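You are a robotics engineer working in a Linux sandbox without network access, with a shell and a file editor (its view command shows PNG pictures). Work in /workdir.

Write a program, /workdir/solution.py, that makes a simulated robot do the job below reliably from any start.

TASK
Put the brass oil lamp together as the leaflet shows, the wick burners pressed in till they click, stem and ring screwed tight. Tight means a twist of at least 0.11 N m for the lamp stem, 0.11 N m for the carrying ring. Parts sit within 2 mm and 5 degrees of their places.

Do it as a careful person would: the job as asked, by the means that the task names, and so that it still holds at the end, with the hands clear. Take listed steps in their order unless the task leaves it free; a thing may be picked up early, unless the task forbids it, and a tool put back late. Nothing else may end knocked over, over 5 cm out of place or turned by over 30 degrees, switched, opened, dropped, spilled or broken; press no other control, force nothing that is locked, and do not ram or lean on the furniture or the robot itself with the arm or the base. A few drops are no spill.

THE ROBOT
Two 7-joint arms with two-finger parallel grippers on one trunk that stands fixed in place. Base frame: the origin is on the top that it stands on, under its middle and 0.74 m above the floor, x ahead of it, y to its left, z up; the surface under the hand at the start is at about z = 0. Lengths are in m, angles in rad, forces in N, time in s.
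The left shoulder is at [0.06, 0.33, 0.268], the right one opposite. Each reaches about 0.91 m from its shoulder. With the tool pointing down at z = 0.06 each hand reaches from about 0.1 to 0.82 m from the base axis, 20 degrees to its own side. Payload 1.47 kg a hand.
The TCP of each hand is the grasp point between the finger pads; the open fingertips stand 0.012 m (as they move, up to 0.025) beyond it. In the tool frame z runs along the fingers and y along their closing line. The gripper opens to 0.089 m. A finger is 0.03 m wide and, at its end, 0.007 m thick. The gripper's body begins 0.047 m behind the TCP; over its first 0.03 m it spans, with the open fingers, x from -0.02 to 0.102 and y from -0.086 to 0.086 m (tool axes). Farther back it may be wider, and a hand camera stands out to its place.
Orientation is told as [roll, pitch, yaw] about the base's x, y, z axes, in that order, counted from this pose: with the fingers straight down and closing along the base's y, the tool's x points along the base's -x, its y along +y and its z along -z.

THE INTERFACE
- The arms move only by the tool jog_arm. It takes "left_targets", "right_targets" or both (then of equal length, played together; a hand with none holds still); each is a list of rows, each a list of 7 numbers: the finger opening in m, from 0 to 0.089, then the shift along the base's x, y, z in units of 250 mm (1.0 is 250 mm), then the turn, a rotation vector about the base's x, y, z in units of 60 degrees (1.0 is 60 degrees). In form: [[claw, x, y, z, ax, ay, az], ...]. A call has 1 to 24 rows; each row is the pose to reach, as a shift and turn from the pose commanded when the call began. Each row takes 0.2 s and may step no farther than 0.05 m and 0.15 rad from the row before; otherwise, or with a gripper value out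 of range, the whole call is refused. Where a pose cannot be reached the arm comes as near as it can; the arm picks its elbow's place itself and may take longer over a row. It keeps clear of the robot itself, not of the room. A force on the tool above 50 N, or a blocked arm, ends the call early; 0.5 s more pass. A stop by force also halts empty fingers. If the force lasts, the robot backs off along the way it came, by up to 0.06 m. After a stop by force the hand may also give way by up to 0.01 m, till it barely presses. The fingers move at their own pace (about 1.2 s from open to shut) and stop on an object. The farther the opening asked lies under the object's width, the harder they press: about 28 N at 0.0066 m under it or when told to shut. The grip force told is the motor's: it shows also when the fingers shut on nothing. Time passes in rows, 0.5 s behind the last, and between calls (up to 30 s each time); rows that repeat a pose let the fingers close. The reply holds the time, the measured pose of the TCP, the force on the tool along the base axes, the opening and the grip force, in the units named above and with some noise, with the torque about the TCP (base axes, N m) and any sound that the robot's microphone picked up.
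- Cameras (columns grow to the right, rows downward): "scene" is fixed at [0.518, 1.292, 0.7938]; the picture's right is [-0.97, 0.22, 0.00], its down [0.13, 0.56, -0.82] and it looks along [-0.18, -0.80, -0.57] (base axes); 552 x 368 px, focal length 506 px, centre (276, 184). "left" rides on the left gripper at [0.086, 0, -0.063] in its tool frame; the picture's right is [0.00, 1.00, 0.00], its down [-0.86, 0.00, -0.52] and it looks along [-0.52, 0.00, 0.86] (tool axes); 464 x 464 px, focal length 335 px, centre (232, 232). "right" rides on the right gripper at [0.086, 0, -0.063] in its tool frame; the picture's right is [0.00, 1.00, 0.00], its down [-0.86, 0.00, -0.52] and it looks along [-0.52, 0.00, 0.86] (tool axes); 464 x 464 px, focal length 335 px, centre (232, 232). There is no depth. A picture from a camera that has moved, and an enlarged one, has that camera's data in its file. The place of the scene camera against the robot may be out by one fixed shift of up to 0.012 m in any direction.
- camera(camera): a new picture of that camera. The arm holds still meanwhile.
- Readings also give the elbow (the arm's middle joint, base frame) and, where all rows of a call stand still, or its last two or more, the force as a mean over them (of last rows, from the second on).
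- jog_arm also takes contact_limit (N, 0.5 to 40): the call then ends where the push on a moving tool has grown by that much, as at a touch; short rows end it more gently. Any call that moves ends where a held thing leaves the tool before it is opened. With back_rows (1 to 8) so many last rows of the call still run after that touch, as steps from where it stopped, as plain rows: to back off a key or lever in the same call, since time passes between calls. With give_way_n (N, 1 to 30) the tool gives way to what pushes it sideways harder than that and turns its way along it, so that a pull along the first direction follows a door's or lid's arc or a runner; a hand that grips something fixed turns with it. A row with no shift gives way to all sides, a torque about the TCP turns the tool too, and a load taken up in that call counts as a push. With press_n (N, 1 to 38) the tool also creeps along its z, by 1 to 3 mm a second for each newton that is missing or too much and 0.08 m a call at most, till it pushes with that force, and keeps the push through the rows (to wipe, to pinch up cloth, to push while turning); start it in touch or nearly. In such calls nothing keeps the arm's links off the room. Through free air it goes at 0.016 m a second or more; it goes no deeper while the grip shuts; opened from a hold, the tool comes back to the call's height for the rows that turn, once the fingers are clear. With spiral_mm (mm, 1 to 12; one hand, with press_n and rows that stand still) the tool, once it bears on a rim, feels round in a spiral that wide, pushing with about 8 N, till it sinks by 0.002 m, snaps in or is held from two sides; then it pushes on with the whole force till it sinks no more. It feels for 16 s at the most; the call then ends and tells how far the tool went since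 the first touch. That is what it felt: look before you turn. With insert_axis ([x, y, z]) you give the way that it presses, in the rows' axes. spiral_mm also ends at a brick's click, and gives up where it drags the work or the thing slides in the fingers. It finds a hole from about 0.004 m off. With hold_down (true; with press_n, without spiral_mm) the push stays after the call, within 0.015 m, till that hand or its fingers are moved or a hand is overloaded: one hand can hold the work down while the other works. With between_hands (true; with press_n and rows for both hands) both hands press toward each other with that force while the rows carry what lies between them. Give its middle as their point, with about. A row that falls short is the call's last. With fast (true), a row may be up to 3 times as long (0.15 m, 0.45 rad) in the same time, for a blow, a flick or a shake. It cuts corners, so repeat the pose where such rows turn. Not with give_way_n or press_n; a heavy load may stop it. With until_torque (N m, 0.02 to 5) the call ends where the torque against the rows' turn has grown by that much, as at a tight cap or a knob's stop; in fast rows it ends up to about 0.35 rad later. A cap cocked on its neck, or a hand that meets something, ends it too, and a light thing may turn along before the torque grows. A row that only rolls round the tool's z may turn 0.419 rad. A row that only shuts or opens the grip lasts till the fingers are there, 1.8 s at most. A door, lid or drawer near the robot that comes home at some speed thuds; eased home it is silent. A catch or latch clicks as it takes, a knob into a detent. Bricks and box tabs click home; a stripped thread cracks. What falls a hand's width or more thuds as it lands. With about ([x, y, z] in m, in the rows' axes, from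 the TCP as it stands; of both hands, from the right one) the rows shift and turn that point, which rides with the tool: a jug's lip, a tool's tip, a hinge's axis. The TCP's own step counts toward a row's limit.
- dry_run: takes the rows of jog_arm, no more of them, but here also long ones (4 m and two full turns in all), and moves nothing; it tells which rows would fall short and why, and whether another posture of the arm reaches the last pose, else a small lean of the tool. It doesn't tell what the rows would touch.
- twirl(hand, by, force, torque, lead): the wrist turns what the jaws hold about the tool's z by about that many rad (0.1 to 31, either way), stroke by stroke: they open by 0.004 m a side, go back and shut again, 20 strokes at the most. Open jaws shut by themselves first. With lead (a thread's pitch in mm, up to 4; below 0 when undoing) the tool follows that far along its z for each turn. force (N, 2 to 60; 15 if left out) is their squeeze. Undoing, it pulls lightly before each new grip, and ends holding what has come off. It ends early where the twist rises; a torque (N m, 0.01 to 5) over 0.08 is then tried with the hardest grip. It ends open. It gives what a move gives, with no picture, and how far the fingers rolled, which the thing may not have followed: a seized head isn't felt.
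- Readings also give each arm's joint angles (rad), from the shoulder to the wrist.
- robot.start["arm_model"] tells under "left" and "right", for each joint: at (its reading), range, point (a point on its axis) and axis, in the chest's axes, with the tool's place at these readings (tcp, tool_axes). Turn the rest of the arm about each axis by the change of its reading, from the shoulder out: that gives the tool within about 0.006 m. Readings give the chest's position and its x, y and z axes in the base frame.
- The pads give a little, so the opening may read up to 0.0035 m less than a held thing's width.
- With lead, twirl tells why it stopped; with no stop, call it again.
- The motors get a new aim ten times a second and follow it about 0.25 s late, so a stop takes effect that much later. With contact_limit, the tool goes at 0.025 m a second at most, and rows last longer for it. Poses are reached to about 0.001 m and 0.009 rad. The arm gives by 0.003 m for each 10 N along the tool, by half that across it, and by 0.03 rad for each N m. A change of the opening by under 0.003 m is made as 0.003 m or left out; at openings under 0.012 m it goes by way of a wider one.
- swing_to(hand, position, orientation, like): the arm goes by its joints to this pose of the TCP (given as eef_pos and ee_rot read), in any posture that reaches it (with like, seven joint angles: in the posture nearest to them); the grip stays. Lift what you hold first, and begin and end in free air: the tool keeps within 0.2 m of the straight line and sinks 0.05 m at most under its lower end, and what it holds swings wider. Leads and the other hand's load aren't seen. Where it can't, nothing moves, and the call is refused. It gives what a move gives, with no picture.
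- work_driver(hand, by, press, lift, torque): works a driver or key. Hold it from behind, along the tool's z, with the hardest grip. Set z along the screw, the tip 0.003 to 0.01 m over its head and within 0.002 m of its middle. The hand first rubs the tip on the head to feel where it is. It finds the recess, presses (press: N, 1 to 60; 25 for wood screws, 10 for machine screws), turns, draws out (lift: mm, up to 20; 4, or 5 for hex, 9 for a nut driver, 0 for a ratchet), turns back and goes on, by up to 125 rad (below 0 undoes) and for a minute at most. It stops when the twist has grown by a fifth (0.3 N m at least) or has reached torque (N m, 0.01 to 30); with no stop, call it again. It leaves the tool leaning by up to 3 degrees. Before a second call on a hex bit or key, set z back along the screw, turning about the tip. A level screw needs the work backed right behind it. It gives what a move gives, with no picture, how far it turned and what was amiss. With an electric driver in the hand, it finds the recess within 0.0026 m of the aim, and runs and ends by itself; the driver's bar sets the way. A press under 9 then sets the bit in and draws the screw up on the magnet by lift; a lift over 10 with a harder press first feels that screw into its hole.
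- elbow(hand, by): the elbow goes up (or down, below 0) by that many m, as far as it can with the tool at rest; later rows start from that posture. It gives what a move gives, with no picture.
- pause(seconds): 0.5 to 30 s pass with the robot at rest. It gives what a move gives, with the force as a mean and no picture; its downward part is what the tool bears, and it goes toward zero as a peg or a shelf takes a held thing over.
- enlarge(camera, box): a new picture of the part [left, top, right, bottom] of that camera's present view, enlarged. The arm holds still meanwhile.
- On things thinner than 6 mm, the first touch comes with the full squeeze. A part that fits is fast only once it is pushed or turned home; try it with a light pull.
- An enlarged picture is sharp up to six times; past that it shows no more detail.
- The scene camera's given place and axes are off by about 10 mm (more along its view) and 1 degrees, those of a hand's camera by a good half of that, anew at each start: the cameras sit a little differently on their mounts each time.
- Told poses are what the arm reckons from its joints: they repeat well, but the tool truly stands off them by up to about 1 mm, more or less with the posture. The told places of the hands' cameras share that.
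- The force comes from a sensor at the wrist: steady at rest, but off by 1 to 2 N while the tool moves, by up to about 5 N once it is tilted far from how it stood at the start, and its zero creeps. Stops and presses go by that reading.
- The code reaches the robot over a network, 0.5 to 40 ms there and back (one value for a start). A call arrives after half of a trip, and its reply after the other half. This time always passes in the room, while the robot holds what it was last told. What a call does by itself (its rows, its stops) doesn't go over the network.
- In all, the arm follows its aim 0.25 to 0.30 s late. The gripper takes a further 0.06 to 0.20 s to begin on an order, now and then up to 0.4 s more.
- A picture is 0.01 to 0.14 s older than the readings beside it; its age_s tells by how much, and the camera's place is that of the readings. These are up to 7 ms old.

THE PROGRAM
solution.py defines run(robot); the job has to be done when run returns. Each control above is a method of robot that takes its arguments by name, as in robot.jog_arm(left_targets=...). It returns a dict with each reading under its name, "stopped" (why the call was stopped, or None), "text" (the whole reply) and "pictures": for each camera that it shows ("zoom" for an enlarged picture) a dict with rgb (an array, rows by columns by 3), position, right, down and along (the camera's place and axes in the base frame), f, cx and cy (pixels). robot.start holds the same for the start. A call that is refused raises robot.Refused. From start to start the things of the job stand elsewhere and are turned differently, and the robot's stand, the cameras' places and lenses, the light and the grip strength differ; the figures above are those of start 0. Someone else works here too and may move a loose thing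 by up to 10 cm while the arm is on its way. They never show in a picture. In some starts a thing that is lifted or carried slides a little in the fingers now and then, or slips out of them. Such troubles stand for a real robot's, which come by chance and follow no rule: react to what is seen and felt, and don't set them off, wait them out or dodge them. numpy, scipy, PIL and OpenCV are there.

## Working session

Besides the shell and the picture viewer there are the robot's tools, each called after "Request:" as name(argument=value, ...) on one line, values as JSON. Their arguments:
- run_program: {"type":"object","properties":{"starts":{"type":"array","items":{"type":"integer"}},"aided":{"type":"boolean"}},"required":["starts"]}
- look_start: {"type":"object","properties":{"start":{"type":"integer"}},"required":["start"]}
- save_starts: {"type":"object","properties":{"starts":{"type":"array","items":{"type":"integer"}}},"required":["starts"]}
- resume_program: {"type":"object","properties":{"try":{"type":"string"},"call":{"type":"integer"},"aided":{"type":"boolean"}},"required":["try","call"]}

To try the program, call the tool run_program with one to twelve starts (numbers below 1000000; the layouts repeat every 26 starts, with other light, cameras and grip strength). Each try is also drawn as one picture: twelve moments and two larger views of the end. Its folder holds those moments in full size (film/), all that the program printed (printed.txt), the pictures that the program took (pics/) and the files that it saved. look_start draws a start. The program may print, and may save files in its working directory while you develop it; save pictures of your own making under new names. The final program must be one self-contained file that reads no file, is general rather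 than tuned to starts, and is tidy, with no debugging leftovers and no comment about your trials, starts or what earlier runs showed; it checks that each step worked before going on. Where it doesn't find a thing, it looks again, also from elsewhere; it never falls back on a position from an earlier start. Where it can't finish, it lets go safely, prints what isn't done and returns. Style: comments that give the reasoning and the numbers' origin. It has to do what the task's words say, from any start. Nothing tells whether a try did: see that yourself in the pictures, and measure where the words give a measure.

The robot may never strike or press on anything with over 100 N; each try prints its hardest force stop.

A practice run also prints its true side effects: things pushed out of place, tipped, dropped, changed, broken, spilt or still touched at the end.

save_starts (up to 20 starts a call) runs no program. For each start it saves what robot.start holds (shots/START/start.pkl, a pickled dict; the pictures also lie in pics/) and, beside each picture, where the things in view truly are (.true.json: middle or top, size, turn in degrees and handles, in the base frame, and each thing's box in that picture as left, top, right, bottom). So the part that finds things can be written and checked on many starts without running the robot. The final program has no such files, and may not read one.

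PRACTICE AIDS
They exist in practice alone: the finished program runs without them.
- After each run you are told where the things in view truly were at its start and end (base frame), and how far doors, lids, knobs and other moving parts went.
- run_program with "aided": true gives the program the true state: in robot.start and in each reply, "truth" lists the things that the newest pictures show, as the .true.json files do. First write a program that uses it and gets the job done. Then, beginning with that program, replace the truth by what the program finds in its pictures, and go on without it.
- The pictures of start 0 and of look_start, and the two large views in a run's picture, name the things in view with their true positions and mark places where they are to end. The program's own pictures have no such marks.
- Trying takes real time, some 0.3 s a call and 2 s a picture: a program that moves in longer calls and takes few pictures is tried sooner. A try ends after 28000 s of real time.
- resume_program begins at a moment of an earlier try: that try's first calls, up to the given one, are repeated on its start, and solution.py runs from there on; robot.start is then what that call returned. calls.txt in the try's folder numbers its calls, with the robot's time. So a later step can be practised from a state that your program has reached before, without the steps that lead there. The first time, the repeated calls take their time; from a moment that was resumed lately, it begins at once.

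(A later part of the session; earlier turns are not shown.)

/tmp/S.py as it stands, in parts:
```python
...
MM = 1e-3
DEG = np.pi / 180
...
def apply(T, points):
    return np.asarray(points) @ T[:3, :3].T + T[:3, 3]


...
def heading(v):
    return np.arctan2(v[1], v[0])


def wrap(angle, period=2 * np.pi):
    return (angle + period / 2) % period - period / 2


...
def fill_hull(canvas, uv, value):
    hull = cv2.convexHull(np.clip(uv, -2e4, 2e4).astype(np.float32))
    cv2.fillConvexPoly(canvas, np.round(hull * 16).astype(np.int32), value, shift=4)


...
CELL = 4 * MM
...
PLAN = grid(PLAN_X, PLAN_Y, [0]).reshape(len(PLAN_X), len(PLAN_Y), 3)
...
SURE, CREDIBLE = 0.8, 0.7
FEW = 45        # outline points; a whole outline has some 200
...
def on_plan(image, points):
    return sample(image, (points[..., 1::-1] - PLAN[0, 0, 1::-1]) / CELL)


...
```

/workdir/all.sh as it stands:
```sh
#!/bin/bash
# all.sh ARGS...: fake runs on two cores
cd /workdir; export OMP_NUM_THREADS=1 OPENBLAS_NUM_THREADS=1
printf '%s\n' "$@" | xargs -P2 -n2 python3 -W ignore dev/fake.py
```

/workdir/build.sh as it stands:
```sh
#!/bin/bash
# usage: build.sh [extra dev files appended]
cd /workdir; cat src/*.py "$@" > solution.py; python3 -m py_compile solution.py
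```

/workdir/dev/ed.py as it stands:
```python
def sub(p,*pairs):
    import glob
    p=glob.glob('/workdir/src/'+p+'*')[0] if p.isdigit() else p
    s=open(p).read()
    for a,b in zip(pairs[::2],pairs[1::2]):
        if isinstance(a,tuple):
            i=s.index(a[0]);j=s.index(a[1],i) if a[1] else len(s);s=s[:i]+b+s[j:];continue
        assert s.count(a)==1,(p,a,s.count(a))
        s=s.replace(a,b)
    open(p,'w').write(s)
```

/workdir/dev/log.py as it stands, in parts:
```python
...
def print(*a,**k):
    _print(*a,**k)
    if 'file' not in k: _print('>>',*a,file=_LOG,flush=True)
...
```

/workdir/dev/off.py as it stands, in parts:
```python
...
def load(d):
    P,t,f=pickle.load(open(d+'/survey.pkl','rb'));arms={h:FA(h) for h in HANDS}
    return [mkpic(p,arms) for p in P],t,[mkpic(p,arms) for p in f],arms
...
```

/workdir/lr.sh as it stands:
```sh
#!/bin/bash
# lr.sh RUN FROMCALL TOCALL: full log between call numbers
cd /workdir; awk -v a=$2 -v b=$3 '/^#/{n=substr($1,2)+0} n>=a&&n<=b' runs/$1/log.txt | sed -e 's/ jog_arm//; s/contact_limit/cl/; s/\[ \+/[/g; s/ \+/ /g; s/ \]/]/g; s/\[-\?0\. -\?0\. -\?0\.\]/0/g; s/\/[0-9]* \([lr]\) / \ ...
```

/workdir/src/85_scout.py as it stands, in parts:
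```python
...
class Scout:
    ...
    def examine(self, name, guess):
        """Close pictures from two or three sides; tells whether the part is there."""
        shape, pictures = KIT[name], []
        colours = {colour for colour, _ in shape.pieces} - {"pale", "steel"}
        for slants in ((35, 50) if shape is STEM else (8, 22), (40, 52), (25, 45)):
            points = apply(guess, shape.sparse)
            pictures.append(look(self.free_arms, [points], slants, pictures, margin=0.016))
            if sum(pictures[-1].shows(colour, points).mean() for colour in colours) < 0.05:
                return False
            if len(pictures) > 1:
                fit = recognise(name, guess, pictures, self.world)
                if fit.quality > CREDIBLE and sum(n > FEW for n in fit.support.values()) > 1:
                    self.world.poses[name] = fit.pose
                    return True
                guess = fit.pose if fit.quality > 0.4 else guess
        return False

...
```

```bash
cd /workdir && ./build.sh && python3 dev/undef.py; cat dev/fake.py | head -90; (./all.sh $(seq 0 25) > /tmp/all1.txt 2>&1 &) ; ./lr.sh 042_start132 72 112 "enlarge\|pause" | cut -c1-140 | grep -v "swing_to" | head -70
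```

```text
unused globals {'CUP_TOP', 'run', 'CUP_RADIUS'}
unused methods []
unused attrs set()
# kinematic fake robot: planning only. usage: fake.py [-v] LAYOUT[:seed] ...
import glob,pickle,sys,time,types,traceback
_src=''.join(open(f).read() for f in sorted(glob.glob('/workdir/src/*.py')))
exec(compile(_src,'/tmp/S.py','exec'));open('/tmp/S.py','w').write(_src)
np.set_printoptions(precision=2,suppress=True,linewidth=200)
LAY=pickle.load(open('/workdir/dev/layouts.pkl','rb'));V='-v' in sys.argv
class Robot:
    class Refused(Exception): pass
    def __init__(s,L):
        s.start=dict(L['start']);s.n=0;s.block={h:0 for h in HANDS};s.turns=0;s.swings=0;s.push=0
        s.kin={h:Kinematics(s.start['arm_model'][h],np.array(s.start['chest position'])) for h in HANDS}
        s.q={h:np.array(s.start[h+'_joint angles']) if L['q'] is None else L['q'][i] for i,h in enumerate(HANDS)};s.w={h:OPEN for h in HANDS}
        s.start.update(s.reply())
    def reply(s,**k):
        r=dict(stopped=None,heard=None);s.n+=1
        for h in HANDS:
            T=s.kin[h].tool_pose(s.q[h])[0]
            r.update({h+'_joint angles':s.q[h],h+'_eef_pos':T[:3,3],h+'_ee_rot':Rotation.from_matrix(T[:3,:3]@tool_axes(0)).as_euler('xyz'),h+'_grip_width':s.w[h],h+'_mean force':np.zeros(3),h+'_ft_force':np.zeros(3),h+'_moment':np.zeros(3),h+'_finger_force':0})
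        r.update(k);return r
    def dry_run(s,**a): return dict(text='')
    def pause(s,seconds): return s.reply()
    def swing_to(s,hand,position,orientation,like): s.q[hand]=np.array(like);s.swings+=1;return s.reply()
    def jog_arm(s,**a):
        h='left' if 'left_targets' in a else 'right';k=s.kin[h];T0=k.tool_pose(s.q[h])[0];rows=a[h+'_targets']
        for r in rows[::-1][::3][::-1]:
            G=shifted(turned(T0,np.array(r[4:])*60*DEG,T0[:3,3]+np.array(a.get('about',(0,0,0)))),np.array(r[1:4])*.25)
            if norm(np.array(r[4:]))>0.9 and abs(T0[2,2])>.99 and abs(r[6])>.9:
                q=s.q[h].copy();q[6]+=np.sign(k.jacobian(k.links(q))[0,5,6])*rotvec(G[:3,:3]@k.tool_pose(q)[0,:3,:3].T)[2]
            else: q=s.q[h]
            s.q[h]=np.clip(k.solve(G,q,25)[0][0],k.low,k.high)
        w=rows[-1][0]
        if w<s.w[h]-1e-4: w=max(w,0.008 if w==0 and not s.block[h] else s.block[h])
        elif w>s.w[h]+1e-4 and s.w[h]==s.block[h]: s.block[h]=0
        s.w[h]=w
        if 'until_torque' in a: s.turns+=1;return s.reply(stopped='torque' if s.turns%3==0 else None)
        return s.reply(heard='click' if len(rows)==3 and rows[1]==rows[2] else None)
def note(*a):
    NOTES.append(' '.join(map(str,a)))
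    if V: _print('   ',*a,flush=True)
_print=print
def print(*a): note('!!',*a)
class Pic:
    def __init__(s,arm): s.camera=s.told=arm.pose@arm.camera;s.arm=arm
    def shows(s,c,p): return np.ones(len(p))
def snap(arm,points=None,margin=0): return Pic(arm)
def refine(fits,pictures,*a,**k):
    for f in fits: f.quality,f.spread,f.support=1,0,{p:100 for p in pictures}
    return fits[0]
def recognise(name,guess,pictures,world): return refine([Fit(KIT[name].pieces,guess,None)],pictures)
_pick=Job.pick
def _fpick(self,name,plan):
    A=self.world.poses[name]@inv(plan.grip);G=plan.goal@inv(plan.grip)
    if plan.cost>4.5 or V or plan.goal[2,3]<0.035: note(f"{name}{' STAGE' if plan.goal[2,3]<0.035 else ''} c{plan.cost:.1f} {plan.arm.hand[0]} w{plan.hold.width*1e3:.0f} p{np.arcsin(A[2,0])/DEG:.0f}>{np.arcsin(G[2,0].clip(-1,1))/DEG:.0f} r{np.arcsin(A[2,1])/DEG:.0f}")
    plan.arm.grip(plan.hold.width+PLAY);plan.arm.robot.block[plan.arm.hand]=plan.hold.least-MM;return _pick(self,name,plan)
Job.pick=_fpick
def _twist(self,p): self._tw=getattr(self,'_tw',0)+0.02;return self._tw
Arm.twist=_twist
_vp=viewing_postures;_look=look;BEST=[]
def viewing_postures(*a):
    r=_vp(*a);BEST.extend(x[0] for x in r);return r
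def look(*a,**k):
    BEST.clear();r=_look(*a,**k);LOOKS.append(min(BEST))
    if min(BEST)>7.5: note(f'look{min(BEST):.0f}@{CUR[0]}')
    return r
_mount=Job.persist;CUR=['']
def _fmount(self,name,*a): CUR[0]=name;_mount(self,name,a[0],ATTEMPTS)
Job.persist=_fmount
_inspect=Job.inspect
def _finspect(self,name,*a):
    h=_inspect(self,name,*a);self.world.poses[name]=shifted(self.world.poses[name],-h*EZ);return 0
Job.inspect=_finspect
ATTEMPTS=3
_route=Arm.route;_wp=Arm.waypoint;RS=[0,0,0]
def _fwp(s,*a): RS[0]+=1;return _wp(s,*a)
def _froute(s,*a,**k):
    try: return _route(s,*a,**k)
    except NoWay: RS[1+bool(k)]+=1;raise
Arm.route=_froute;Arm.waypoint=_fwp
def setup(s,seed=0):
    L=LAY[s];job=Job(Robot(L));w=job.world
    w.poses={k:v.copy() for k,v in L['poses'].items()};w.leaflet,w.boards,w.top,w.wall=L['leaflet'],L['boards'],L['top'],L['wall']
    B=w.boards[0][1];w.wall=(B[:3,0],apply(B,BOARDS_TO_WALL*EX)@B[:3,0])
    f=L['furniture'];w.furniture=np.vstack([w.stand_points,f[cKDTree(w.stand_points).query(f)[0]>0.006]])
    for n,T in w.poses.items():
        sh=KIT[n];T=squared_up(sh,T);m=apply(T,sh.middle)
        for rest in sh.rests:
            spins=np.arange(sh.fold)*2*np.pi/sh.fold if sh.fold else [heading(T[2,:3])-heading(rest)]
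            t=min((least_turn(T[:3,:3]@rot(EZ*x)@rest,EZ) for x in spins),key=norm);F=turned(T,t,m);d=apply(F,sh.corners)[:,2].min()-support_height(w,m)
            if norm(t)<(14 if sh is BURNER or sh is BEAD else 6)*DEG and abs(d)<4*MM: T=shifted(F,-d*EZ)
        w.poses[n]=T
CHECKPOINT before clear_of_lamp font 72
 :: plan bead c0.9 r w26/26 pitch 3>0 roll -0 [0. 14.] [2s]
 :: plan burner 1 c2.1 r w14/14 pitch -4>0 roll -8 [8. 23.] [2s]
 :: plan burner 2 c2.5 l w14/14 pitch -19>-15 roll 4 [10. 22.] [2s]
 :: recognise stem q0.92 [143 141] [309.6 185. 10.] lean0.0 yaw171.1 [0s]
 :: plan stem c0.4 r w8/8 pitch 0>0 roll -0 [0. 8.] [3s]
#77 t156 r 2x w0.018 0 0 -> [288.4 61.3 289.] F [0.2 -2. -0.6] w18.0/0N
#81 t161 r 1x w0.018 [0.3 0.2 -13.9] [0. 0.1 0.1] -> [310. 184.7 255.5] F [0.3 -0.4 0.1] w18.0/0N
#83 t162 r 2x w0.018 [-0.5 -0.2 -21.5] [0.1 0. 0.1] cl=6 -> [309.2 183.9 233.4] F [0.6 -0.6 0.1] w18.0/0N
#86 t165 r 6x w0.018 [0. 0. -28.7] 0 cl=4 -> [309.2 184.6 205.3] F [0.5 -0.5 -0.1] w18.0/0N
#87 t167 r 5x w0.018 [0. 0. -6.3] 0 cl=4 -> [309.1 184.7 198.8] F [0.1 -0.2 0.3] w18.0/0N
#89 t169 r 2x w0.000 0 0 -> [309.1 184.8 198.9] F [0.2 -0.1 0.4] w8.1/28N
#90 t170 r 2x w0.000 [-0. -0. 20.] 0 cl=15 -> [309.1 184.1 218.7] F [0.3 -0.2 -2.] w8.1/28N
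#91 t172 r 5x w0.000 [0. 0. 60.] 0 -> [308.9 184.7 278.7] F [0.6 -0.3 -2.] w8.1/28N
GREMLIN stem [308.1 185.2 89.8] lean0.4 yaw171.5
#92 t173 r 2x w0.038 0 0 -> [309. 184.7 278.5] F [0.3 -0.5 -0.1] w38.3/0N
#93 t175 r 2x w0.000 0 0 -> [309. 184.7 278.5] F [0.3 -0.4 0.] w0.0/22N
>> stem: the lamp stem slipped out of the fingers
#94 t176 r 2x w0.010 0 0 -> [309. 184.7 278.4] F [0.3 -0.4 -0.1] w9.9/0N
CHECKPOINT freed 94
 :: recognise stem q0.94 [158 110] [307.5 144.8 27.3] lean96.8 yaw63.7 [1s]
 :: plan stem NONE [1s]
 :: plan stem NONE [0s]
 :: plan stem NONE [1s]
 :: plan stem NONE [0s]
 :: plan stem NONE [0s]
 :: plan stem NONE [0s]
 :: plan stem NONE [0s]
 :: plan stem NONE [0s]
 :: plan stem NONE [0s]
 :: plan stem NONE [0s]
 :: plan stem NONE [0s]
 :: plan stem NONE [0s]
 :: plan stem NONE [0s]
 :: plan stem NONE [0s]
 :: plan stem NONE [0s]
 :: plan stem NONE [0s]
 :: plan stem NONE [0s]
 :: plan stem NONE [0s]
 :: plan stem NONE [0s]
 :: plan stem NONE [0s]
 :: plan stem NONE [0s]
 :: plan stem NONE [0s]
 :: plan stem NONE [0s]
 :: plan stem NONE [0s]
 :: plan stem NONE [0s]
>> stem: there is no way to take the lamp stem
CHECKPOINT freed 104
 :: recognise stem q0.91 [146 112] [306.8 144.9 26.8] lean96.5 yaw63.9 [0s]
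 :: plan stem NONE [1s]
 :: plan stem NONE [0s]
 :: plan stem NONE [1s]
 :: plan stem NONE [0s]
 :: plan stem NONE [0s]
 :: plan stem NONE [0s]
 :: plan stem NONE [0s]
 :: plan stem NONE [0s]
 :: plan stem NONE [0s]
 :: plan stem NONE [0s]
 :: plan stem NONE [0s]
 :: plan stem NONE [0s]
 :: plan stem NONE [0s]
 :: plan stem NONE [0s]
 :: plan stem NONE [0s]
 :: plan stem NONE [0s]
 :: plan stem NONE [0s]
 :: plan stem NONE [0s]
 :: plan stem NONE [0s]
 :: plan stem NONE [0s]
 :: plan stem NONE [0s]
```

```bash
cd /workdir && awk '/CHECKPOINT freed 664/,/CHECKPOINT freed 1107/' runs/042_start137/log.txt | grep -E "recognise|>>|plan lid c|CHECK" | cut -c1-140; tail -c 1500 runs/042_start137/printed.txt; sed -n 1,228p src/70_finding.py
```

```text
CHECKPOINT freed 664
  :: recognise lid q1.00 [188] [167.3 197.   62.9] lean100.3 yaw-99.5 [3s]
>> lid: the font lid was not found
CHECKPOINT freed 796
>> lid: the font lid was not found
CHECKPOINT freed 927
  :: recognise foot q1.00 [276 340] [229.7 225.9   0. ] lean0.0 yaw-77.8 [0s]
  :: recognise shield q1.00 [214 205] [478.1 517.9  31.4] lean90.0 yaw-94.3 [0s]
  :: recognise ring q1.00 [273 340] [172.4 -67.6   6.7] lean75.5 yaw65.0 [0s]
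  :: recognise lid q1.00 [31 45] [217.  266.8  -5.2] lean9.3 yaw-42.9 [2s]
  :: recognise lid q0.88 [47 37 47] [218.5 267.   -3.9] lean9.3 yaw-109.7 [3s]
  :: plan lid c8.1 l w16/16 pitch 66>75 roll -2 [-15.  24.] [6s]
  :: plan lid c8.3 l w16/16 pitch 66>75 roll -2 [-15.  24.] [0s]
  :: plan lid c8.3 l w16/16 pitch 66>75 roll -2 [-15.  24.] [0s]
  :: plan lid c8.3 l w16/16 pitch 66>75 roll -2 [-15.  24.] [0s]
  :: plan lid c8.4 l w16/16 pitch 66>75 roll -2 [-15.  24.] [0s]
>> lid: the font lid is no longer where it was
CHECKPOINT freed 960
  :: recognise lid q0.98 [162] [194.  393.3 119.5] lean8.0 yaw64.5 [0s]
>> lid: the font lid was not found
CHECKPOINT freed 1107
stem: the lamp stem slipped out of the fingers
bead: the glazed bead slipped out of the fingers
font: the oil font slipped out of the fingers
burner 1: the wick burner is no longer where it was
burner 1: the wick burner slipped out of the fingers
lid: the font lid slipped out of the fingers
lid: the font lid was not found
lid: the font lid was not found
lid: the font lid is no longer where it was
lid: the font lid was not found
lid: the font lid was not found
Stopped, because the font lid was not found.  Not mounted: shield, lid, ring.
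# ---------------------------------------------------------------- finding things on the table

CELL = 4 * MM
PLAN_X, PLAN_Y = np.arange(-0.25, 0.95, CELL), np.arange(-0.85, 0.9, CELL)     # all that the arms reach
PLAN = grid(PLAN_X, PLAN_Y, [0]).reshape(len(PLAN_X), len(PLAN_Y), 3)

# Shares of a model's outline that lie on edges: a plain match, and the least that is believed.
SURE, CREDIBLE = 0.8, 0.7
FEW = 45        # outline points; a whole outline has some 200

# The two peg boards, fixed side by side along the wall: size, place along the wall, and pegs from
# the board's middle, with x toward the wall.
BOARDS = [((0.142, 0.190, 0.016), -0.242, [(0.019, 0.040), (0.027, -0.066)]),
          ((0.123, 0.160, 0.010), 0.242, [(0.024, -0.040), (-0.036, 0.047), (-0.036, -0.039), (0.024, 0.047)])]
BOARDS_TO_WALL = 0.43       # measured as 0.455 m, less a margin for their heading
PEG = skin(lathe("board", [(3.8, 0), (3.8, 14)], sides=8)[0][1], 3 * MM)


def balance_colours(pictures, arm):
    """Sets the camera's gains so that the table before the robot has its usual colour."""
    own = [p for p in pictures if p.arm is arm]
    table = grid(np.arange(0.1, 0.45, 0.01), np.arange(-0.3, 0.5, 0.01), [0])
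    seen = [sample(p.rgb, p.project(table)[0])[p.sees(table) & (unit(p.told[:3, 3] - table)[:, 2] > 0.8)] for p in own]
    red, yellow = np.median(chroma(np.vstack(seen)), axis=1)
    arm.white = np.exp(np.clip([0.185 - red, 0, yellow - 0.115], -0.2, 0.2)).astype(np.float32)
    for picture in own:
        picture.classify()


def from_above(pictures, material, height):
    """A material's map at one height, averaged over the pictures, and how many saw each cell."""
    total, count = np.zeros((2,) + PLAN.shape[:2], np.float32)
    for picture in pictures:
        uv, depth = picture.project(PLAN + height * EZ)
        steep = picture.told[2, 3] - height > 0.35 * depth
        seen = steep & (depth > 0.03) & (sample(picture.cover, np.round(uv)) > depth)
        total += seen * sample(picture.maps[material], uv) / 255
        count += seen
    return total / np.maximum(count, 1), count


def on_plan(image, points):
    return sample(image, (points[..., 1::-1] - PLAN[0, 0, 1::-1]) / CELL)


def best_placement(layers, yaws):
    """The pose on the table at which the weighted points of each layer (map, points, weight) sum highest."""
    best = (-np.inf, None)
    half = int(max(norm(points).max() for _, points, _ in layers) / CELL) + 2
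    for yaw in yaws:
        score = 0
        for image, points, weight in layers:
            kernel = np.zeros((2 * half + 1,) * 2, np.float32)
            cells = np.round(points @ rot(EZ * yaw).T / CELL).astype(int) + half
            np.add.at(kernel, (cells[:, 0], cells[:, 1]), weight / len(points))
            score = score + cv2.filter2D(image, -1, kernel, borderType=cv2.BORDER_CONSTANT)
        if score.max() > best[0]:
            best = (score.max(), frame(rot(EZ * yaw), PLAN.reshape(-1, 3)[score.argmax()]))
    return best


def leaflet_face(across, heights):
    """Points on the A3 leaflet, which leans back by 27 degrees from the middle of its lower edge."""
    points = grid([0], across, heights)
    return points + 0.51 * points[:, 2:] * EX


def find_leaflet(pictures, world):
    """A pale sheet 0.42 m wide, with the table showing before it and beside it."""
    layers = []
    for height in (0.012, 0.08):
        pale, wood = (from_above(pictures, material, height)[0] for material in ("pale", "wood"))
        face = leaflet_face(np.linspace(-0.2, 0.2, 60), [height])
        layers += [(pale - wood, face, 1), (wood - pale, leaflet_face([-0.235, -0.22, 0.22, 0.235], [height]), 0.6)]
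        if height < 0.05:
            layers.append((wood - pale, face - 0.02 * EX, 1))
    score, T = best_placement(layers, np.arange(0, 360, 3) * DEG)
    if score < 2:
        raise Trouble("the leaflet was not found")
    world.leaflet = T
    across = np.linspace(-0.215, 0.215, 50)
    stand = grid(np.linspace(0, 0.19, 20), across, [0.003])
    world.furniture = np.vstack([world.stand_points, apply(T, leaflet_face(across, np.linspace(0, 0.27, 36))), apply(T, stand)])
    world.wall = (T[:3, 0], apply(T, 0.2 * EX) @ T[:3, 0])


def hide_leaflet(picture, world):
    """Its drawings of the parts must not be taken for the parts."""
    if world.leaflet is not None:
        for y, z in grid(np.linspace(-0.215, 0.129, 5), (0, 0.09, 0.18)):
            patch = apply(world.leaflet, leaflet_face((y, y + 0.086), (z, z + 0.09)))
            picture.block(patch, max(picture.project(patch)[1].min() - 0.03, 0.02))


def find_boards(pictures, world):
    """Each cell speaks for or against a board, unless a part hides it.  The leaflet tells roughly
    how the wall runs."""
    board, seen = from_above(pictures, "board", 0.013)
    metal = sum(from_above(pictures, colour, 0.013)[0] for colour in ("brass", "dull copper"))
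    evidence = np.float32((2 * ramp(board, 0.05, 0.35) * world.top - 1) * (seen > 0) * (1 - ramp(metal, 0.1, 0.4)))
    tops = [grid(*(np.linspace(-s / 2, s / 2, int(s / 0.0015)) for s in size[:2]), [size[2]]) for size, _, _ in BOARDS]
    both = np.vstack([top + along * EY for top, (_, along, _) in zip(tops, BOARDS)])
    score, middle = best_placement([(evidence, both, 1)], heading(world.leaflet[:3, 0]) + np.arange(-30, 30, 0.5) * DEG)
    for top, (size, along, pegs) in zip(tops, BOARDS) if score > 0.2 else []:
        corners = grid(*((-s / 2, s / 2) for s in size[:2]), [size[2]])
        T = refine([Fit([("board", corners)], middle @ frame(p=along * EY), ON_TABLE)], pictures, (6, 4, 3)).pose
        world.boards.append((size, T))
        posts = [thinned(PEG, 2 * MM) + (x, y, size[2]) for x, y in pegs]
        world.furniture = np.vstack([world.furniture, apply(T, np.vstack([top] + posts))])
        world.wall = (middle[:3, 0], apply(middle, BOARDS_TO_WALL * EX) @ middle[:3, 0])


def support_height(world, point):
    return max([size[2] for size, T in world.boards
                if (np.abs(apply(inv(T), point)[:2]) < np.array(size[:2]) / 2).all()] + [0.0])


def find_table_top(pictures, world):
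    """The convex patch of wood, less what the robot's three flanges and the leaflet stand on."""
    wood = cv2.morphologyEx((from_above(pictures, "wood", 0)[0] > 0.6).astype(np.uint8), cv2.MORPH_OPEN, np.ones((7, 7)))
    labels = ndimage.label(wood)[0]
    top = np.zeros(wood.shape, np.uint8)
    flanges = np.min([norm(PLAN - middle) for middle in world.bases + [0]], 0) < 0.06
    fill_hull(top, np.argwhere(flanges | (labels == np.bincount(labels[labels > 0]).argmax()))[:, ::-1], 1)
    top[flanges] = 0
    behind, across, _ = np.moveaxis(apply(inv(world.leaflet), PLAN), -1, 0)
    top[((behind > 0) & (np.abs(across) < 0.215)) | (PLAN @ world.wall[0] > world.wall[1] + 0.03)] = 0
    world.top = top


def coloured_spots(pictures, shape, top):
    """Places on the table where the pictures agree on the part's main colour, strongest first."""
    colour = "dull copper" if shape is BURNER else "blue" if shape is BEAD else "brass"
    strength = 0
    for height in (0.007,) if shape is BURNER else (0.008, 0.02, 0.033):
        share, count = from_above(pictures, colour, height)
        strength = np.maximum(strength, cv2.GaussianBlur(share * count / (count + 0.5), (0, 0), 1.2) * top)
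    peaks = (strength == ndimage.maximum_filter(strength, 9)) & (strength > 0.12)
    spots = []
    for spot in PLAN[peaks][np.argsort(-strength[peaks])]:
        if all(norm(spot - s) > max(0.02, 0.5 * min(shape.reach, 0.07)) for s in spots):
            spots.append(spot)
    return spots


def telling_views(pictures, point, count):
    """The sharpest pictures of a point, from differing directions."""
    round_it = point + grid(*[(-0.025, 0, 0.025)] * 2, [0])
    merit = {p: p.sees(round_it).mean() ** 3 * p.f / norm(p.told[:3, 3] - point) for p in pictures if p.sees(point)}
    chosen = []
    while merit and len(chosen) < count:
        chosen.append(max(merit, key=merit.get))
        ray = unit(chosen[-1].told[:3, 3] - point)
        merit = {p: m * min(1, 0.3 + 1.5 * norm(unit(p.told[:3, 3] - point) - ray))
                 for p, m in merit.items() if p is not chosen[-1]}
    return chosen


def likely_poses(name, pictures, world):
    """(score, pose) at each spot of the part's colour that no other part explains, best first."""
    shape, others = KIT[name], world.pieces([name])
    known = np.vstack([apply(T, KIT[n].sparse) for n, T in world.poses.items() if n != name] + [9 * EX])
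    spots = [s for s in coloured_spots(pictures, shape, world.top) if norm(known[:, :2] - s[:2]).min() > 0.004]
    guesses = []
    for spot in spots[:30 if shape is FOOT else 16]:
        views = telling_views(pictures, spot + 0.015 * EZ, 3)
        if views:
            guesses += match(shape, views, spot, min(0.8 * shape.reach, 0.045), others, shape.rests[:2])[:3]
    return sorted(guesses, key=lambda g: -g[0])


def best_fit(shape, poses, pictures, others):
    """A burner's outline is much the same either way round, so the colours inside it count too."""
    def merit(fit):
        colours = [p.shows(colour, points.mean(0)) for p in fit.support for colour, points in placed(shape.pieces, fit.pose)]
        return fit.quality + 0.3 * np.mean(colours or [0])

    return max((refine([Fit(shape.pieces, T, ANYHOW, others)], telling_views(pictures, apply(T, shape.middle), 5))
                for T in poses), key=merit)


def squared_up(shape, T):
    """Of the poses that look alike, the one with a level y axis, and the bead's z upward."""
    if shape.fold:
        return T
    axis = -T[:3, 2] if shape is BEAD and T[2, 2] < 0 else T[:3, 2]
    R = rot(EZ * heading(axis)) @ rot(EY * np.arccos(np.clip(axis[2], -1, 1)))
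    return frame(R, apply(T, shape.middle) - R @ shape.middle)


def settle(shape, fit, pictures, world):
    """Pictures from above tell height and tilt poorly.  So a part is taken to lie flat on the table
    or a board wherever that suits them as well as the free fit does."""
    T = squared_up(shape, fit.pose)
    middle, up = apply(T, shape.middle), T[2, :3]
    for rest in shape.rests:
        spins = np.arange(shape.fold) * 2 * np.pi / shape.fold if shape.fold else [heading(up) - heading(rest)]
        turn = min((least_turn(T[:3, :3] @ rot(EZ * spin) @ rest, EZ) for spin in spins), key=norm)
        flat = turned(T, turn, middle)
        drop = apply(flat, shape.corners)[:, 2].min() - support_height(world, middle)
        if norm(turn) < 25 * DEG and abs(drop) < 5 * MM:
            rested = refine([Fit(shape.pieces, shifted(flat, -drop * EZ), ON_TABLE, fit.others)], pictures)
            if rested.quality > fit.quality - 0.03:
                return rested
    fit.pose = T
    return fit


def recognise(name, guess, pictures, world):
    """The best fit near the guessed pose: as guessed or end for end, else lying as usual, else any way up."""
    shape, others = KIT[name], world.pieces([name])
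    spot = apply(guess, shape.middle)
    best = best_fit(shape, [guess, turned(guess, np.pi * EZ, spot)], pictures, others)
    for rests in (shape.rests, any_way_up(shape)):
        if best.quality < SURE:
            found = match(shape, pictures[-3:], spot, 0.6 * min(shape.reach, 0.05), others, rests)
            best = best_fit(shape, [best.pose] + [T for _, T in found[:6]], pictures, others)
    return settle(shape, best, pictures, world)


def calibrate_on_foot(pictures, world):
    """The foot is large enough to be found while the cameras' mounts are still 10 mm off."""
    score, T = max(likely_poses("foot", pictures, world), key=lambda g: g[0], default=(0, None))
    if score < 0.4:
        raise Trouble("the lamp foot was not found")
    fit = Fit(FOOT.pieces, frame(p=np.r_[T[:2, 3], 0]), ON_TABLE)
    world.poses["foot"] = refine([fit], pictures, (16, 12, 8, 5, 3, 2, 1.5), calibrate=True).pose
```

```bash
cd /workdir && cat > /tmp/b.py <<'E'
import sys,pickle;sys.path.insert(0,'/tmp')
from S import *
from PIL import Image
ims=[]
for f in ['042_start137/state_664','042_start140/state_392','042_start149/state_766']:
    s=pickle.load(open('/workdir/runs/'+f+'.pkl','rb'));w=s['world']
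    top=w['top'];print(on_plan(top,np.array([[-0.061,0.477,0]])))
    im=np.dstack([top*150]*3).astype(np.uint8)
    def dot(p,c):
        i,j=((np.array(p[:2])-PLAN[0,0,:2])/CELL).round().astype(int);im[i-2:i+3,j-2:j+3]=c
    dot((-0.061,0.477),(255,0,0))
    for T in w['poses'].values(): dot(T[:3,3],(255,255,0))
    ims.append(im[::-1,::-1])
Image.fromarray(np.hstack(ims)).save('/tmp/m.png')
E
python3 /tmp/b.py; ls runs/042_start137 | grep -v state; ls runs/042_start137/film | tail -3
```

```text
[0]
[0]
[0]
calls.txt
film
film.png
fits.pkl
log.txt
pics
printed.txt
raw0.pkl
raw1.pkl
raw2.pkl
raw3.pkl
raw4.pkl
raw5.pkl
raw6.pkl
raw7.pkl
solution.py
swings.pkl
09_1327s.png
10_1637s.png
11_1932s.png
```

View /tmp/m.png

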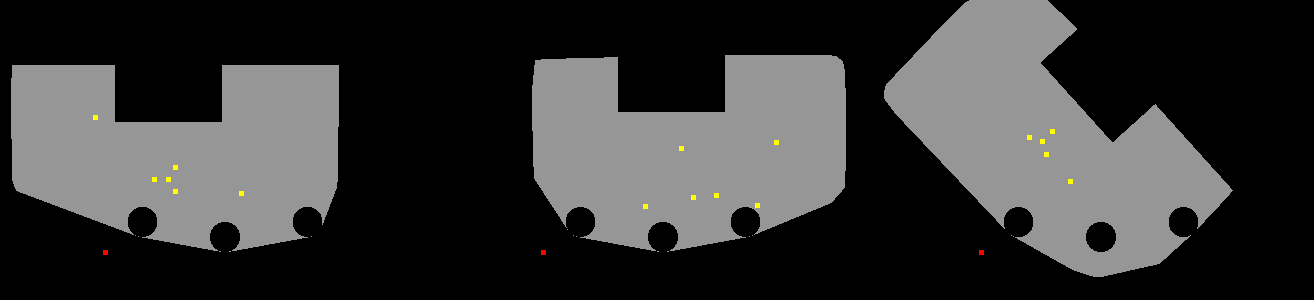

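```bash
cd /workdir && python3 -c "
from PIL import Image
import glob
fs=[sorted(glob.glob('runs/042_start%d/film/*'%s))[-1] for s in (137,140)]
ims=[Image.open(f).convert('RGB') for f in fs];print([i.size for i in ims])
W=sum(i.size[0] for i in ims);im=Image.new('RGB',(W,ims[0].size[1]));x=0
for i in ims: im.paste(i,(x,0));x+=i.size[0]
im.save('/tmp/m.png')"; cat /tmp/all1.txt | cut -c1-250
```

```text
[(640, 400), (640, 400)]
2 ok 44s sw152 [1880, 2, 2] 
0 ok 50s sw162 [1813, 1, 8] burner 2 STAGE c2.3 r w33 p-0>-0 r0; ring STAGE c3.7 l w16 p62>62 r0
3 ok 34s sw134 [912, 0, 10] burner 3 c4.8 l w14 p-0>90 r-0
```

View /tmp/m.png

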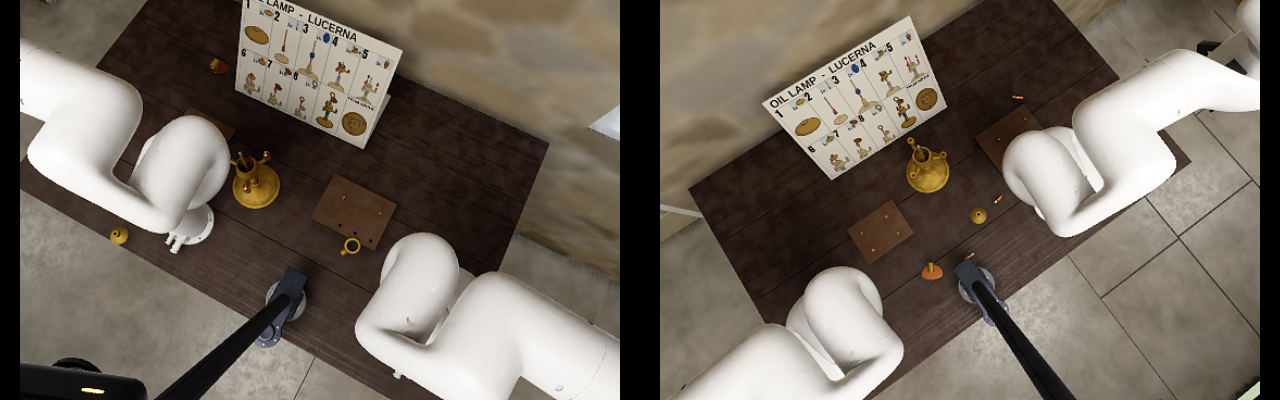

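```bash
cd /workdir && cat > /tmp/b.py <<'E'
import sys,pickle;sys.path.insert(0,'/tmp')
from S import *
from PIL import Image
LAY=pickle.load(open('dev/layouts.pkl','rb'))
ims=[]
for s in range(26):
    L=LAY[s];top=L['top']
    r=np.zeros_like(top);rect=cv2.minAreaRect(np.argwhere(top)[:,::-1].astype(np.float32));fill_hull(r,cv2.boxPoints(rect),1)
    B=L['boards'][0][1]
    print(s,np.round(np.array(rect[1])*CELL,2),round(wrap((rect[2]*DEG+heading(B[:3,0])),90*DEG)/DEG,1),end=' | ')
    im=np.dstack([top*100+r*80]*3).astype(np.uint8)
    ims.append(cv2.resize(im[::-1,::-1],None,fx=.45,fy=.45))
ims+=[ims[0]*0]*2
Image.fromarray(np.vstack([np.hstack(ims[i:i+7]) for i in range(0,28,7)])).save('/tmp/m.png')
E
python3 /tmp/b.py; grep -n "world.top\|\.top" src/*.py | cut -c1-200; grep -n "def free_spots" -A22 src/80_grips.py
```

```text
0 [1.3  0.78] -0.0 | 1 [1.31 0.69] 2.8 | 2 [0.79 1.28] 0.0 | 3 [1.29 0.74] -0.1 | 4 [1.3  0.77] 2.0 | 5 [0.67 1.29] -0.0 | 6 [1.3  0.78] 0.0 | 7 [0.74 1.28] 0.1 | 8 [0.78 1.3 ] -2.4 | 9 [1.29 0.78] 1.5 | 10 [0.78 1.28] 0.1 | 11 [1.29 0.76] 2.1 | 12 [1.3  0.81] 0.0 | 13 [0.79 1.28] 0.0 | 14 [1.29 0.78] 0.1 | 15 [1.33 0.75] 5.6 | 16 [0.76 1.29] -0.0 | 17 [1.29 0.74] 0.1 | 18 [1.29 0.78] 0.0 | 19 [1.3  0.77] -0.0 | 20 [0.78 1.29] 0.0 | 21 [0.73 1.3 ] -3.0 | 22 [1.29 0.78] 0.4 | 23 [1.3  0.78] 1.5 | 24 [1.29 0.77] 0.0 | 25 [1.29 0.78] -0.0 | src/40_world.py:28:        self.top = None                        # map of the table top
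src/50_motion.py:142:        return on_plan(self.world.top, self.kin.tool_pose(q)[:, :3, 3]) > 0
src/70_finding.py:100:    evidence = np.float32((2 * ramp(board, 0.05, 0.35) * world.top - 1) * (seen > 0) * (1 - ramp(metal, 0.1, 0.4)))
src/70_finding.py:128:    world.top = top
src/70_finding.py:163:    spots = [s for s in coloured_spots(pictures, shape, world.top) if norm(known[:, :2] - s[:2]).min() > 0.004]
src/80_grips.py:199:    spots = spots[on_plan(cv2.erode(world.top, np.ones((35, 35))), spots) > 0]
src/85_scout.py:111:        unseen = PLAN[::5, ::5][world.top[::5, ::5] > 0] + 0.015 * EZ
196:def free_spots(world, name):
197-    """A few places on the table with room all round, handy for both arms."""
198-    spots = grid(np.arange(0.2, 0.6, 0.02), np.arange(-0.4, 0.6, 0.02), [0])
199-    spots = spots[on_plan(cv2.erode(world.top, np.ones((35, 35))), spots) > 0]
200-    things = np.vstack([world.furniture] + [apply(T, KIT[n].sparse) for n, T in world.poses.items() if n != name])
201-    room = np.minimum(cKDTree(things[:, :2]).query(spots[:, :2])[0], norm(spots - world.poses["foot"][:3, 3]) - 0.12)
202-    merit = np.minimum(room, 0.14) - 0.3 * sum(np.maximum(0, np.abs(norm(spots - base) - 0.45) - 0.1) for base in world.bases)
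203-    chosen = []
204-    for i in np.argsort(-merit):
205-        if room[i] > min(KIT[name].reach, 0.065) + 0.015 and all(norm(spots[i] - s) > 0.1 for s in chosen):
206-            chosen.append(spots[i])
207-    return chosen[:4]
208-
```

View /tmp/m.png

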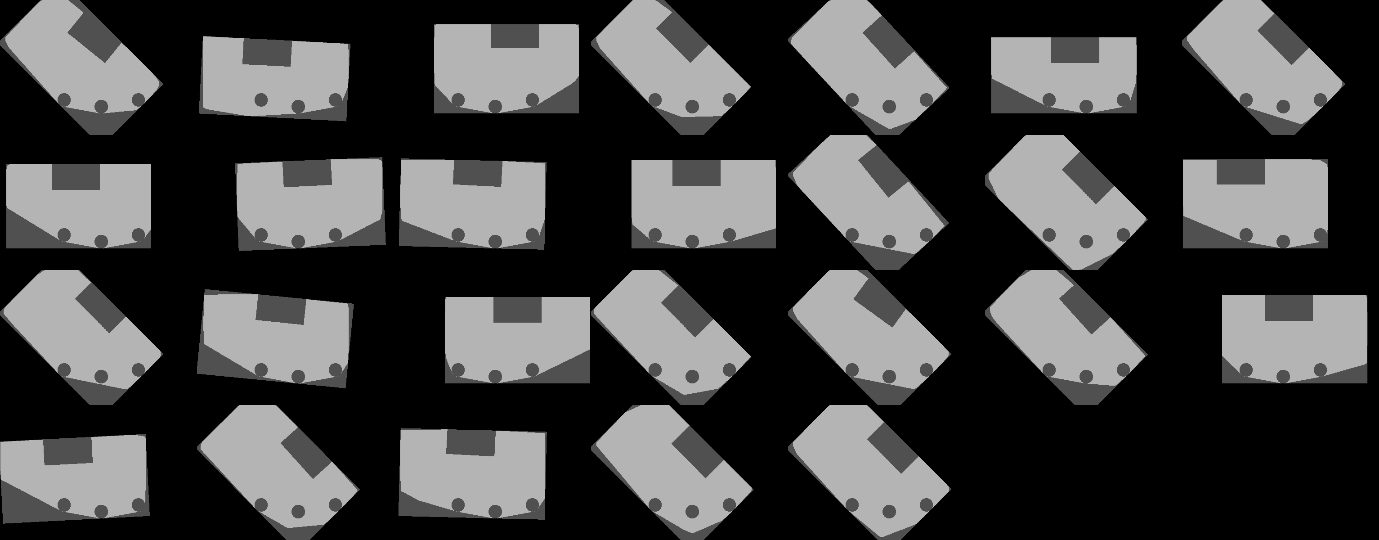

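```bash
cd /workdir && cat > /tmp/e.py <<'E'
exec(open('dev/ed.py').read())
sub('70','''    """The convex patch of wood, less what the robot's three flanges and the leaflet stand on."""''','''    """The rectangle round the patch of wood, less what the robot's three flanges and the leaflet stand on."""''',
'''    fill_hull(top, np.argwhere(flanges | (labels == np.bincount(labels[labels > 0]).argmax()))[:, ::-1], 1)
''','''    cells = np.argwhere(flanges | (labels == np.bincount(labels[labels > 0]).argmax()))
    fill_hull(top, cv2.boxPoints(cv2.minAreaRect(np.float32(cells[:, ::-1]))), 1)
''')
sub('85','''                if fit.quality > CREDIBLE and sum(n > FEW for n in fit.support.values()) > 1:
''','''                sunk = apply(fit.pose, shape.corners)[:, 2].min() < -5 * MM
                if fit.quality > CREDIBLE and sum(n > FEW for n in fit.support.values()) > 1 and not sunk:
''')
E
python3 /tmp/e.py; cat src/80_grips.py | sed -n 1,195p; cat /tmp/all1.txt | cut -c1-250
```

```text
# ---------------------------------------------------------------- choosing a grip

# Places on the pads, in the tool's x and z, where the middle of the held stretch may come to lie.
PAD_X, PAD_Z = np.arange(-15, 15.1, 1.5)[:, None] * MM, np.arange(-3, 29, 1.0) * MM
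AMPLE, SCANT = 4.5 * MM, 1.3 * MM       # gaps: no worry, and just over the arm's error
PLAY = 10 * MM                          # how much wider than the part the fingers come down
LET_GO = 7 * MM                         # and how much they open to let go
HOVER = 0.07

Plan = namedtuple("Plan", "cost arm grip hold goal postures")


def careful_boxes(opening, shut_to=None):
    """Far from the pads, an error of a degree or two counts: the gripper's body is taken 4 mm larger."""
    boxes = hand_boxes(opening, shut_to)
    boxes[8:] += np.array([[-4], [4]]) * MM
    return boxes


def table_gaps(R, centre, boxes):
    """The gripper's height over the table, for each place of the centre on the pads."""
    return centre[2] + (boxes * R[2]).min(1).sum(1).min() - PAD_X * R[2, 0] - PAD_Z * R[2, 2]


def point_gaps(local, boxes):
    """Likewise its gap to points, which are given from the centre along the tool's axes."""
    squares = np.full((PAD_X.size, PAD_Z.size), AMPLE ** 2, np.float32)
    least, most = np.array([PAD_X.min(), 0, PAD_Z.min()]) - AMPLE, np.array([PAD_X.max(), 0, PAD_Z.max()]) + AMPLE
    local = inside(local, boxes[:, 0].min(0) - most, boxes[:, 1].max(0) - least)
    for low, high in boxes if len(local) else []:
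        near = inside(local, low - most, high - least)
        if len(near):
            dx, dy, dz = (np.maximum(0, np.maximum(low[i] - v, v - high[i])).astype(np.float32) ** 2
                          for i, v in enumerate(near[:, i, None, None] + by for i, by in enumerate((PAD_X, 0, PAD_Z))))
            squares = np.minimum(squares, (dx + dy + dz).min(0))
    return np.sqrt(squares)


def column_cost(world, R, centre, opening):
    """For the same places: the robot stops short where a guard ball touches an arm's column."""
    near = world.columns[norm(world.columns[:, :3] - centre) < 0.27]
    if not len(near):
        return 0
    tcp = centre - PAD_X[..., None] * R[:, 0] - PAD_Z[:, None] * R[:, 2]
    gaps = ball_gaps(riding(frame(R), guard_balls(opening)) + np.insert(tcp, 3, 0, -1)[:, :, None], near)
    gaps = np.minimum(gaps, norm(tcp[..., :2] - near[0, :2]) - 0.1 * (tcp[..., 2] > 0.036))       # see way_out
    return np.where(gaps < -2 * MM, np.inf, (np.maximum(0, 12 * MM - gaps) / (10 * MM)) ** 2)


def gap_cost(gaps):
    return np.where(gaps < SCANT, np.inf, (np.maximum(0, AMPLE - gaps) / (3 * MM)) ** 3)


def hold_cost(axis, length, width):
    """A long line of contact, well inside the pads' edges, keeps the part from pivoting."""
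    t = np.linspace(-length / 2, length / 2, 21)[:, None, None]
    from_edge = np.minimum(0.015 - np.abs(PAD_X + t * axis[0]), fingertip(width) - PAD_Z - t * axis[2])
    line = ramp(from_edge, 0.5 * MM, 3.5 * MM).mean(0) * length
    off_centre = (PAD_X ** 2 + (PAD_Z - 0.008) ** 2) / 0.04 ** 2
    return np.where(line < 1.5 * MM, np.inf, 7 * MM / np.maximum(line, MM) + off_centre)


@lru_cache(maxsize=None)
def own_cost(shape, hold, side, pitch):
    """How well the pads hold the part, and how clear of it the rest of the gripper stays."""
    R, boxes = hold.axes @ tool_axes(side, pitch), careful_boxes(hold.width + PLAY, hold.width)
    local = (shape.cloud - hold.centre) @ R
    beside = local[np.abs(local[:, 1]) > hold.width / 2 + 0.5 * MM]       # the rest lies between the pads
    gaps = np.minimum(point_gaps(beside, boxes[[0, 1, 2, 4, 5, 6]]), point_gaps(local, boxes[[3, *range(7, 13)]]))
    return np.float32(hold_cost(hold.axes[:, 2] @ R, hold.length, hold.width) + gap_cost(gaps))


def tilt_cost(R):
    """Upright tools reach best, and feel forces best."""
    return 0.3 * (np.arccos(np.clip(-R[2, 2], -1, 1)) / (45 * DEG)) ** 2 + 2 * R[2, 1] ** 2


def way_up(tool, by):
    """The way straight up from a pose, which is the way down to it too."""
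    return [shifted(tool, h * EZ) for h in (0, by / 2, by)]


def way_out(world, tool):
    """Likewise the way from and to a part on the table.  It keeps to the plane of the pads.  The robot lets
    the TCP within 0.112 m of an arm's column only close over the table: there the way begins with a level slide."""
    out = min((tool[:3, 3] - base for base in world.bases), key=norm) * (1, 1, 0)
    along = unit(np.cross(tool[:3, 1], EZ))
    up = np.cross(along, tool[:3, 1])
    low = shifted(tool, along * (along @ unit(out)) * max(0, 0.119 - norm(out)) * (tool[2, 3] < 0.045))
    return [tool, low, shifted(low, HOVER * up / up[2])]


def way_is_free(world, way, boxes, without=()):
    points = world.points(apply(way[0], 0.015 * EZ), without)
    return all(hand_gap(T, boxes, points) > 0.6 * MM
               for a, b in zip(way, way[1:]) for T in np.linspace(a, b, int(gap(a, b)[0] / 0.006) + 1, endpoint=False))


class Grips:
    """Searches the ways to move one part, while all else stays where it is."""

    def __init__(self, arms, world, name, rough=False):
        self.arms, self.world, self.name, self.shape = arms, world, name, KIT[name]
        self.holds = self.shape.pinches if rough else self.shape.holds
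        self.surroundings, self.rooms, self.reaches = {}, {}, {}        # results that are asked for again and again

    def room_cost(self, hold, T, R, play):
        """With the part at T and the tool's axes R in the part's frame, for each place on the pads."""
        place, R = apply(T, hold.centre), T[:3, :3] @ R
        if R[2, 2] > 0.1 or abs(R[2, 1]) > 0.72:
            return np.inf
        spot = tuple(place.round(4))
        key = (hold, play, spot, *R.round(3).ravel())
        if key not in self.rooms:
            boxes = careful_boxes(hold.width + play, hold.least)
            gaps = table_gaps(R, place, boxes)
            if gaps.max() >= SCANT:
                if spot not in self.surroundings:
                    self.surroundings[spot] = self.world.points(place, [self.name]) - place
                gaps = np.minimum(gaps, point_gaps(self.surroundings[spot] @ R, boxes))
            cost = gap_cost(gaps) + tilt_cost(R) + column_cost(self.world, R, place, hold.width + play)
            self.rooms[key] = np.float32(cost) if np.isfinite(cost).any() else np.inf
        return self.rooms[key]

    def choices(self, pose, goals):
        """(cost, part's pose in the tool frame, hold, goal) for every grip with which the gripper has
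        room both where the part lies and at a goal."""
        choices, ups = [], np.array(goals)[:, 2, :3]
        for hold in self.holds:
            for pitch, side in grid(np.arange(-180, 180, 7.5), hold.sides) * DEG:
                R = hold.axes @ tool_axes(side, pitch)
                if (ups @ R[:, 2]).min() > 0.1:
                    continue
                cost = self.room_cost(hold, pose, R, PLAY)
                if np.isfinite(cost).any():
                    cost = cost + own_cost(self.shape, hold, side, pitch)
                for goal in goals if np.isfinite(cost).any() else []:
                    total = cost + self.room_cost(hold, goal, R, LET_GO)
                    i, k = np.unravel_index(total.argmin(), total.shape)
                    if np.isfinite(total[i, k]):
                        grip = frame(R.T, (PAD_X[i, 0], 0, PAD_Z[k]) - R.T @ hold.centre)
                        choices.append((total[i, k], grip, hold, goal))
        return sorted(choices, key=lambda c: c[0])

    def reaching(self, arm, ways):
        """Costs and postures, worked out once for ways within a centimetre or so of each other."""
        keys = [(arm, *a[:3, :3].round(2).ravel(), *(np.r_[a[:3, 3], b[:3, 3] - a[:3, 3]] / 0.012).round()) for a, _, b in ways]
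        new = {key: way for key, way in zip(keys, ways) if key not in self.reaches}
        if new:
            opening = self.shape.holds[0].width + PLAY
            self.reaches.update(zip(new, zip(*arm.best_postures(list(new.values()), opening))))
        return [self.reaches[key] for key in keys]

    def plan(self, pose, goals, rise):
        """The cheapest way for one hand to take the part and lower it by rise to one of the goals, or None."""
        choices, best = self.choices(pose, goals), None
        for first in range(0, len(choices), 200):
            batch, plans = choices[first:first + 200], []
            if best and best.cost < batch[0][0] + 0.7:
                break
            for arm in self.arms:
                takes = self.reaching(arm, [way_out(self.world, pose @ inv(c[1])) for c in batch])
                takes = [(c, take) for c, take in zip(batch, takes) if np.isfinite(take[0])]
                puts = self.reaching(arm, [way_up(c[3] @ inv(c[1]), rise) for c, _ in takes])
                plans += [Plan(c[0] + take[0] + put[0], arm, *c[1:], take[1]) for (c, take), put in zip(takes, puts)]
            for plan in sorted(plans, key=lambda p: p.cost)[:40]:
                if plan.cost >= (best.cost if best else np.inf):
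                    break
                take, put = way_out(self.world, pose @ inv(plan.grip)), way_up(plan.goal @ inv(plan.grip), rise)
                width, least = plan.hold.width, plan.hold.least
                if (way_is_free(self.world, take, hand_boxes(width + PLAY))
                        and way_is_free(self.world, take, hand_boxes(width, least), [self.name])
                        and way_is_free(self.world, put, hand_boxes(width + LET_GO, least), [self.name])):
                    best = plan
        return best


def best_way(arms, world, tools, by, opening, without, shut_to=None, stroke=()):
    """Of several tool poses, the one that an arm best comes straight down to, and from which it can
    make the motions of the stroke: (arm, index, postures)."""
    boxes, points = careful_boxes(opening, shut_to), world.points(apply(tools[0], 0.015 * EZ), without)
    paths = [[motion @ T for motion in stroke[::-1]] + way_up(T, by) for T in tools]
    gaps = [min(hand_gap(T, boxes, points) for T in path[:-2]) for path in paths]
    room = [gap_cost(max(g, SCANT)) + tilt_cost(T) + 100 * (g <= 0) for g, T in zip(gaps, tools)]
    ways = []
    for arm in arms:
        costs, postures = arm.best_postures(paths, opening)
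        ways += [(cost + room[i], arm, i, postures[i]) for i, cost in enumerate(costs) if np.isfinite(cost)]
    for _, arm, i, postures in sorted(ways, key=lambda w: w[0]):
        if way_is_free(world, way_up(tools[i], by), hand_boxes(opening, shut_to), without):
            return arm, i, postures
    raise NoWay("no hand gets there")


2 ok 44s sw152 [1880, 2, 2] 
0 ok 50s sw162 [1813, 1, 8] burner 2 STAGE c2.3 r w33 p-0>-0 r0; ring STAGE c3.7 l w16 p62>62 r0
3 ok 34s sw134 [912, 0, 10] burner 3 c4.8 l w14 p-0>90 r-0
1 ok 73s sw215 [6187, 6, 0] burner 1 STAGE c3.0 r w14 p-23>-23 r0; burner 2 STAGE c2.7 l w33 p-0>-0 r0; burner 3 c6.1 l w14 p53>-38 r0
4 ok 52s sw145 [1113, 0, 7] burner 2 c4.6 l w14 p-0>-90 r0; burner 3 STAGE c1.4 r w14 p-7>-8 r0; ring STAGE c3.9 r w16 p1>5 r-30
6 ok 36s sw119 [847, 0, 8] burner 1 c4.8 r w14 p0>-90 r0; burner 3 c4.6 l w14 p-0>90 r-0
```

```bash
sleep 540; cat /tmp/all1.txt | cut -c1-250 | tail -n +7
```

```text
5 ok 59s sw180 [2115, 2, 2] burner 2 STAGE c1.2 r w14 p0>0 r0; burner 2 STAGE c1.4 r w14 p-0>0 r-0; burner 3 STAGE c2.1 r w14 p-8>-8 r0
7 ok 38s sw151 [443, 0, 2] 
8 ok 41s sw155 [354, 0, 1] burner 2 STAGE c2.6 l w33 p-7>-8 r0
10 ok 40s sw161 [2307, 2, 2] 
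11 ok 38s sw136 [1074, 0, 8] 
9 ok 47s sw177 [4362, 3, 6] burner 2 STAGE c2.1 l w14 p-7>-8 r0
14 ok 40s sw139 [912, 0, 8] burner 3 c4.5 l w14 p-0>90 r0; ring STAGE c1.7 r w16 p2>2 r0
12 ok 51s sw199 [3072, 1, 3] burner 3 STAGE c7.3 r w33 p52>52 r0
15 ok 51s sw163 [2597, 1, 1] 
13 ok 49s sw137 [1817, 2, 3] 
18 ok 48s sw138 [1476, 0, 9] burner 2 STAGE c1.2 r w14 p0>0 r0; ring c4.7 r w16 p-35>60 r-0
16 ok 85s sw159 [9248, 13, 2] !! burner 2: there is no place to look from; burner 3 c6.9 r w14 p0>-90 r0; ring STAGE c5.8 r w11 p-33>-33 r3
19 ok 47s sw148 [2009, 1, 7] 
17 ok 44s sw145 [1797, 0, 6] 
20 ok 50s sw177 [2603, 2, 0] ring STAGE c2.4 r w16 p-32>-32 r-0
22 ok 43s sw140 [4037, 4, 7] burner 3 STAGE c3.2 l w14 p-15>-15 r0
21 ok 40s sw151 [933, 0, 3] 
23 ok 40s sw149 [520, 0, 1] 
24 ok 40s sw143 [1977, 0, 13] 
25 ok 51s sw165 [2331, 2, 7] burner 1 STAGE c3.5 r w33 p-23>-23 r0; look8@ring
```

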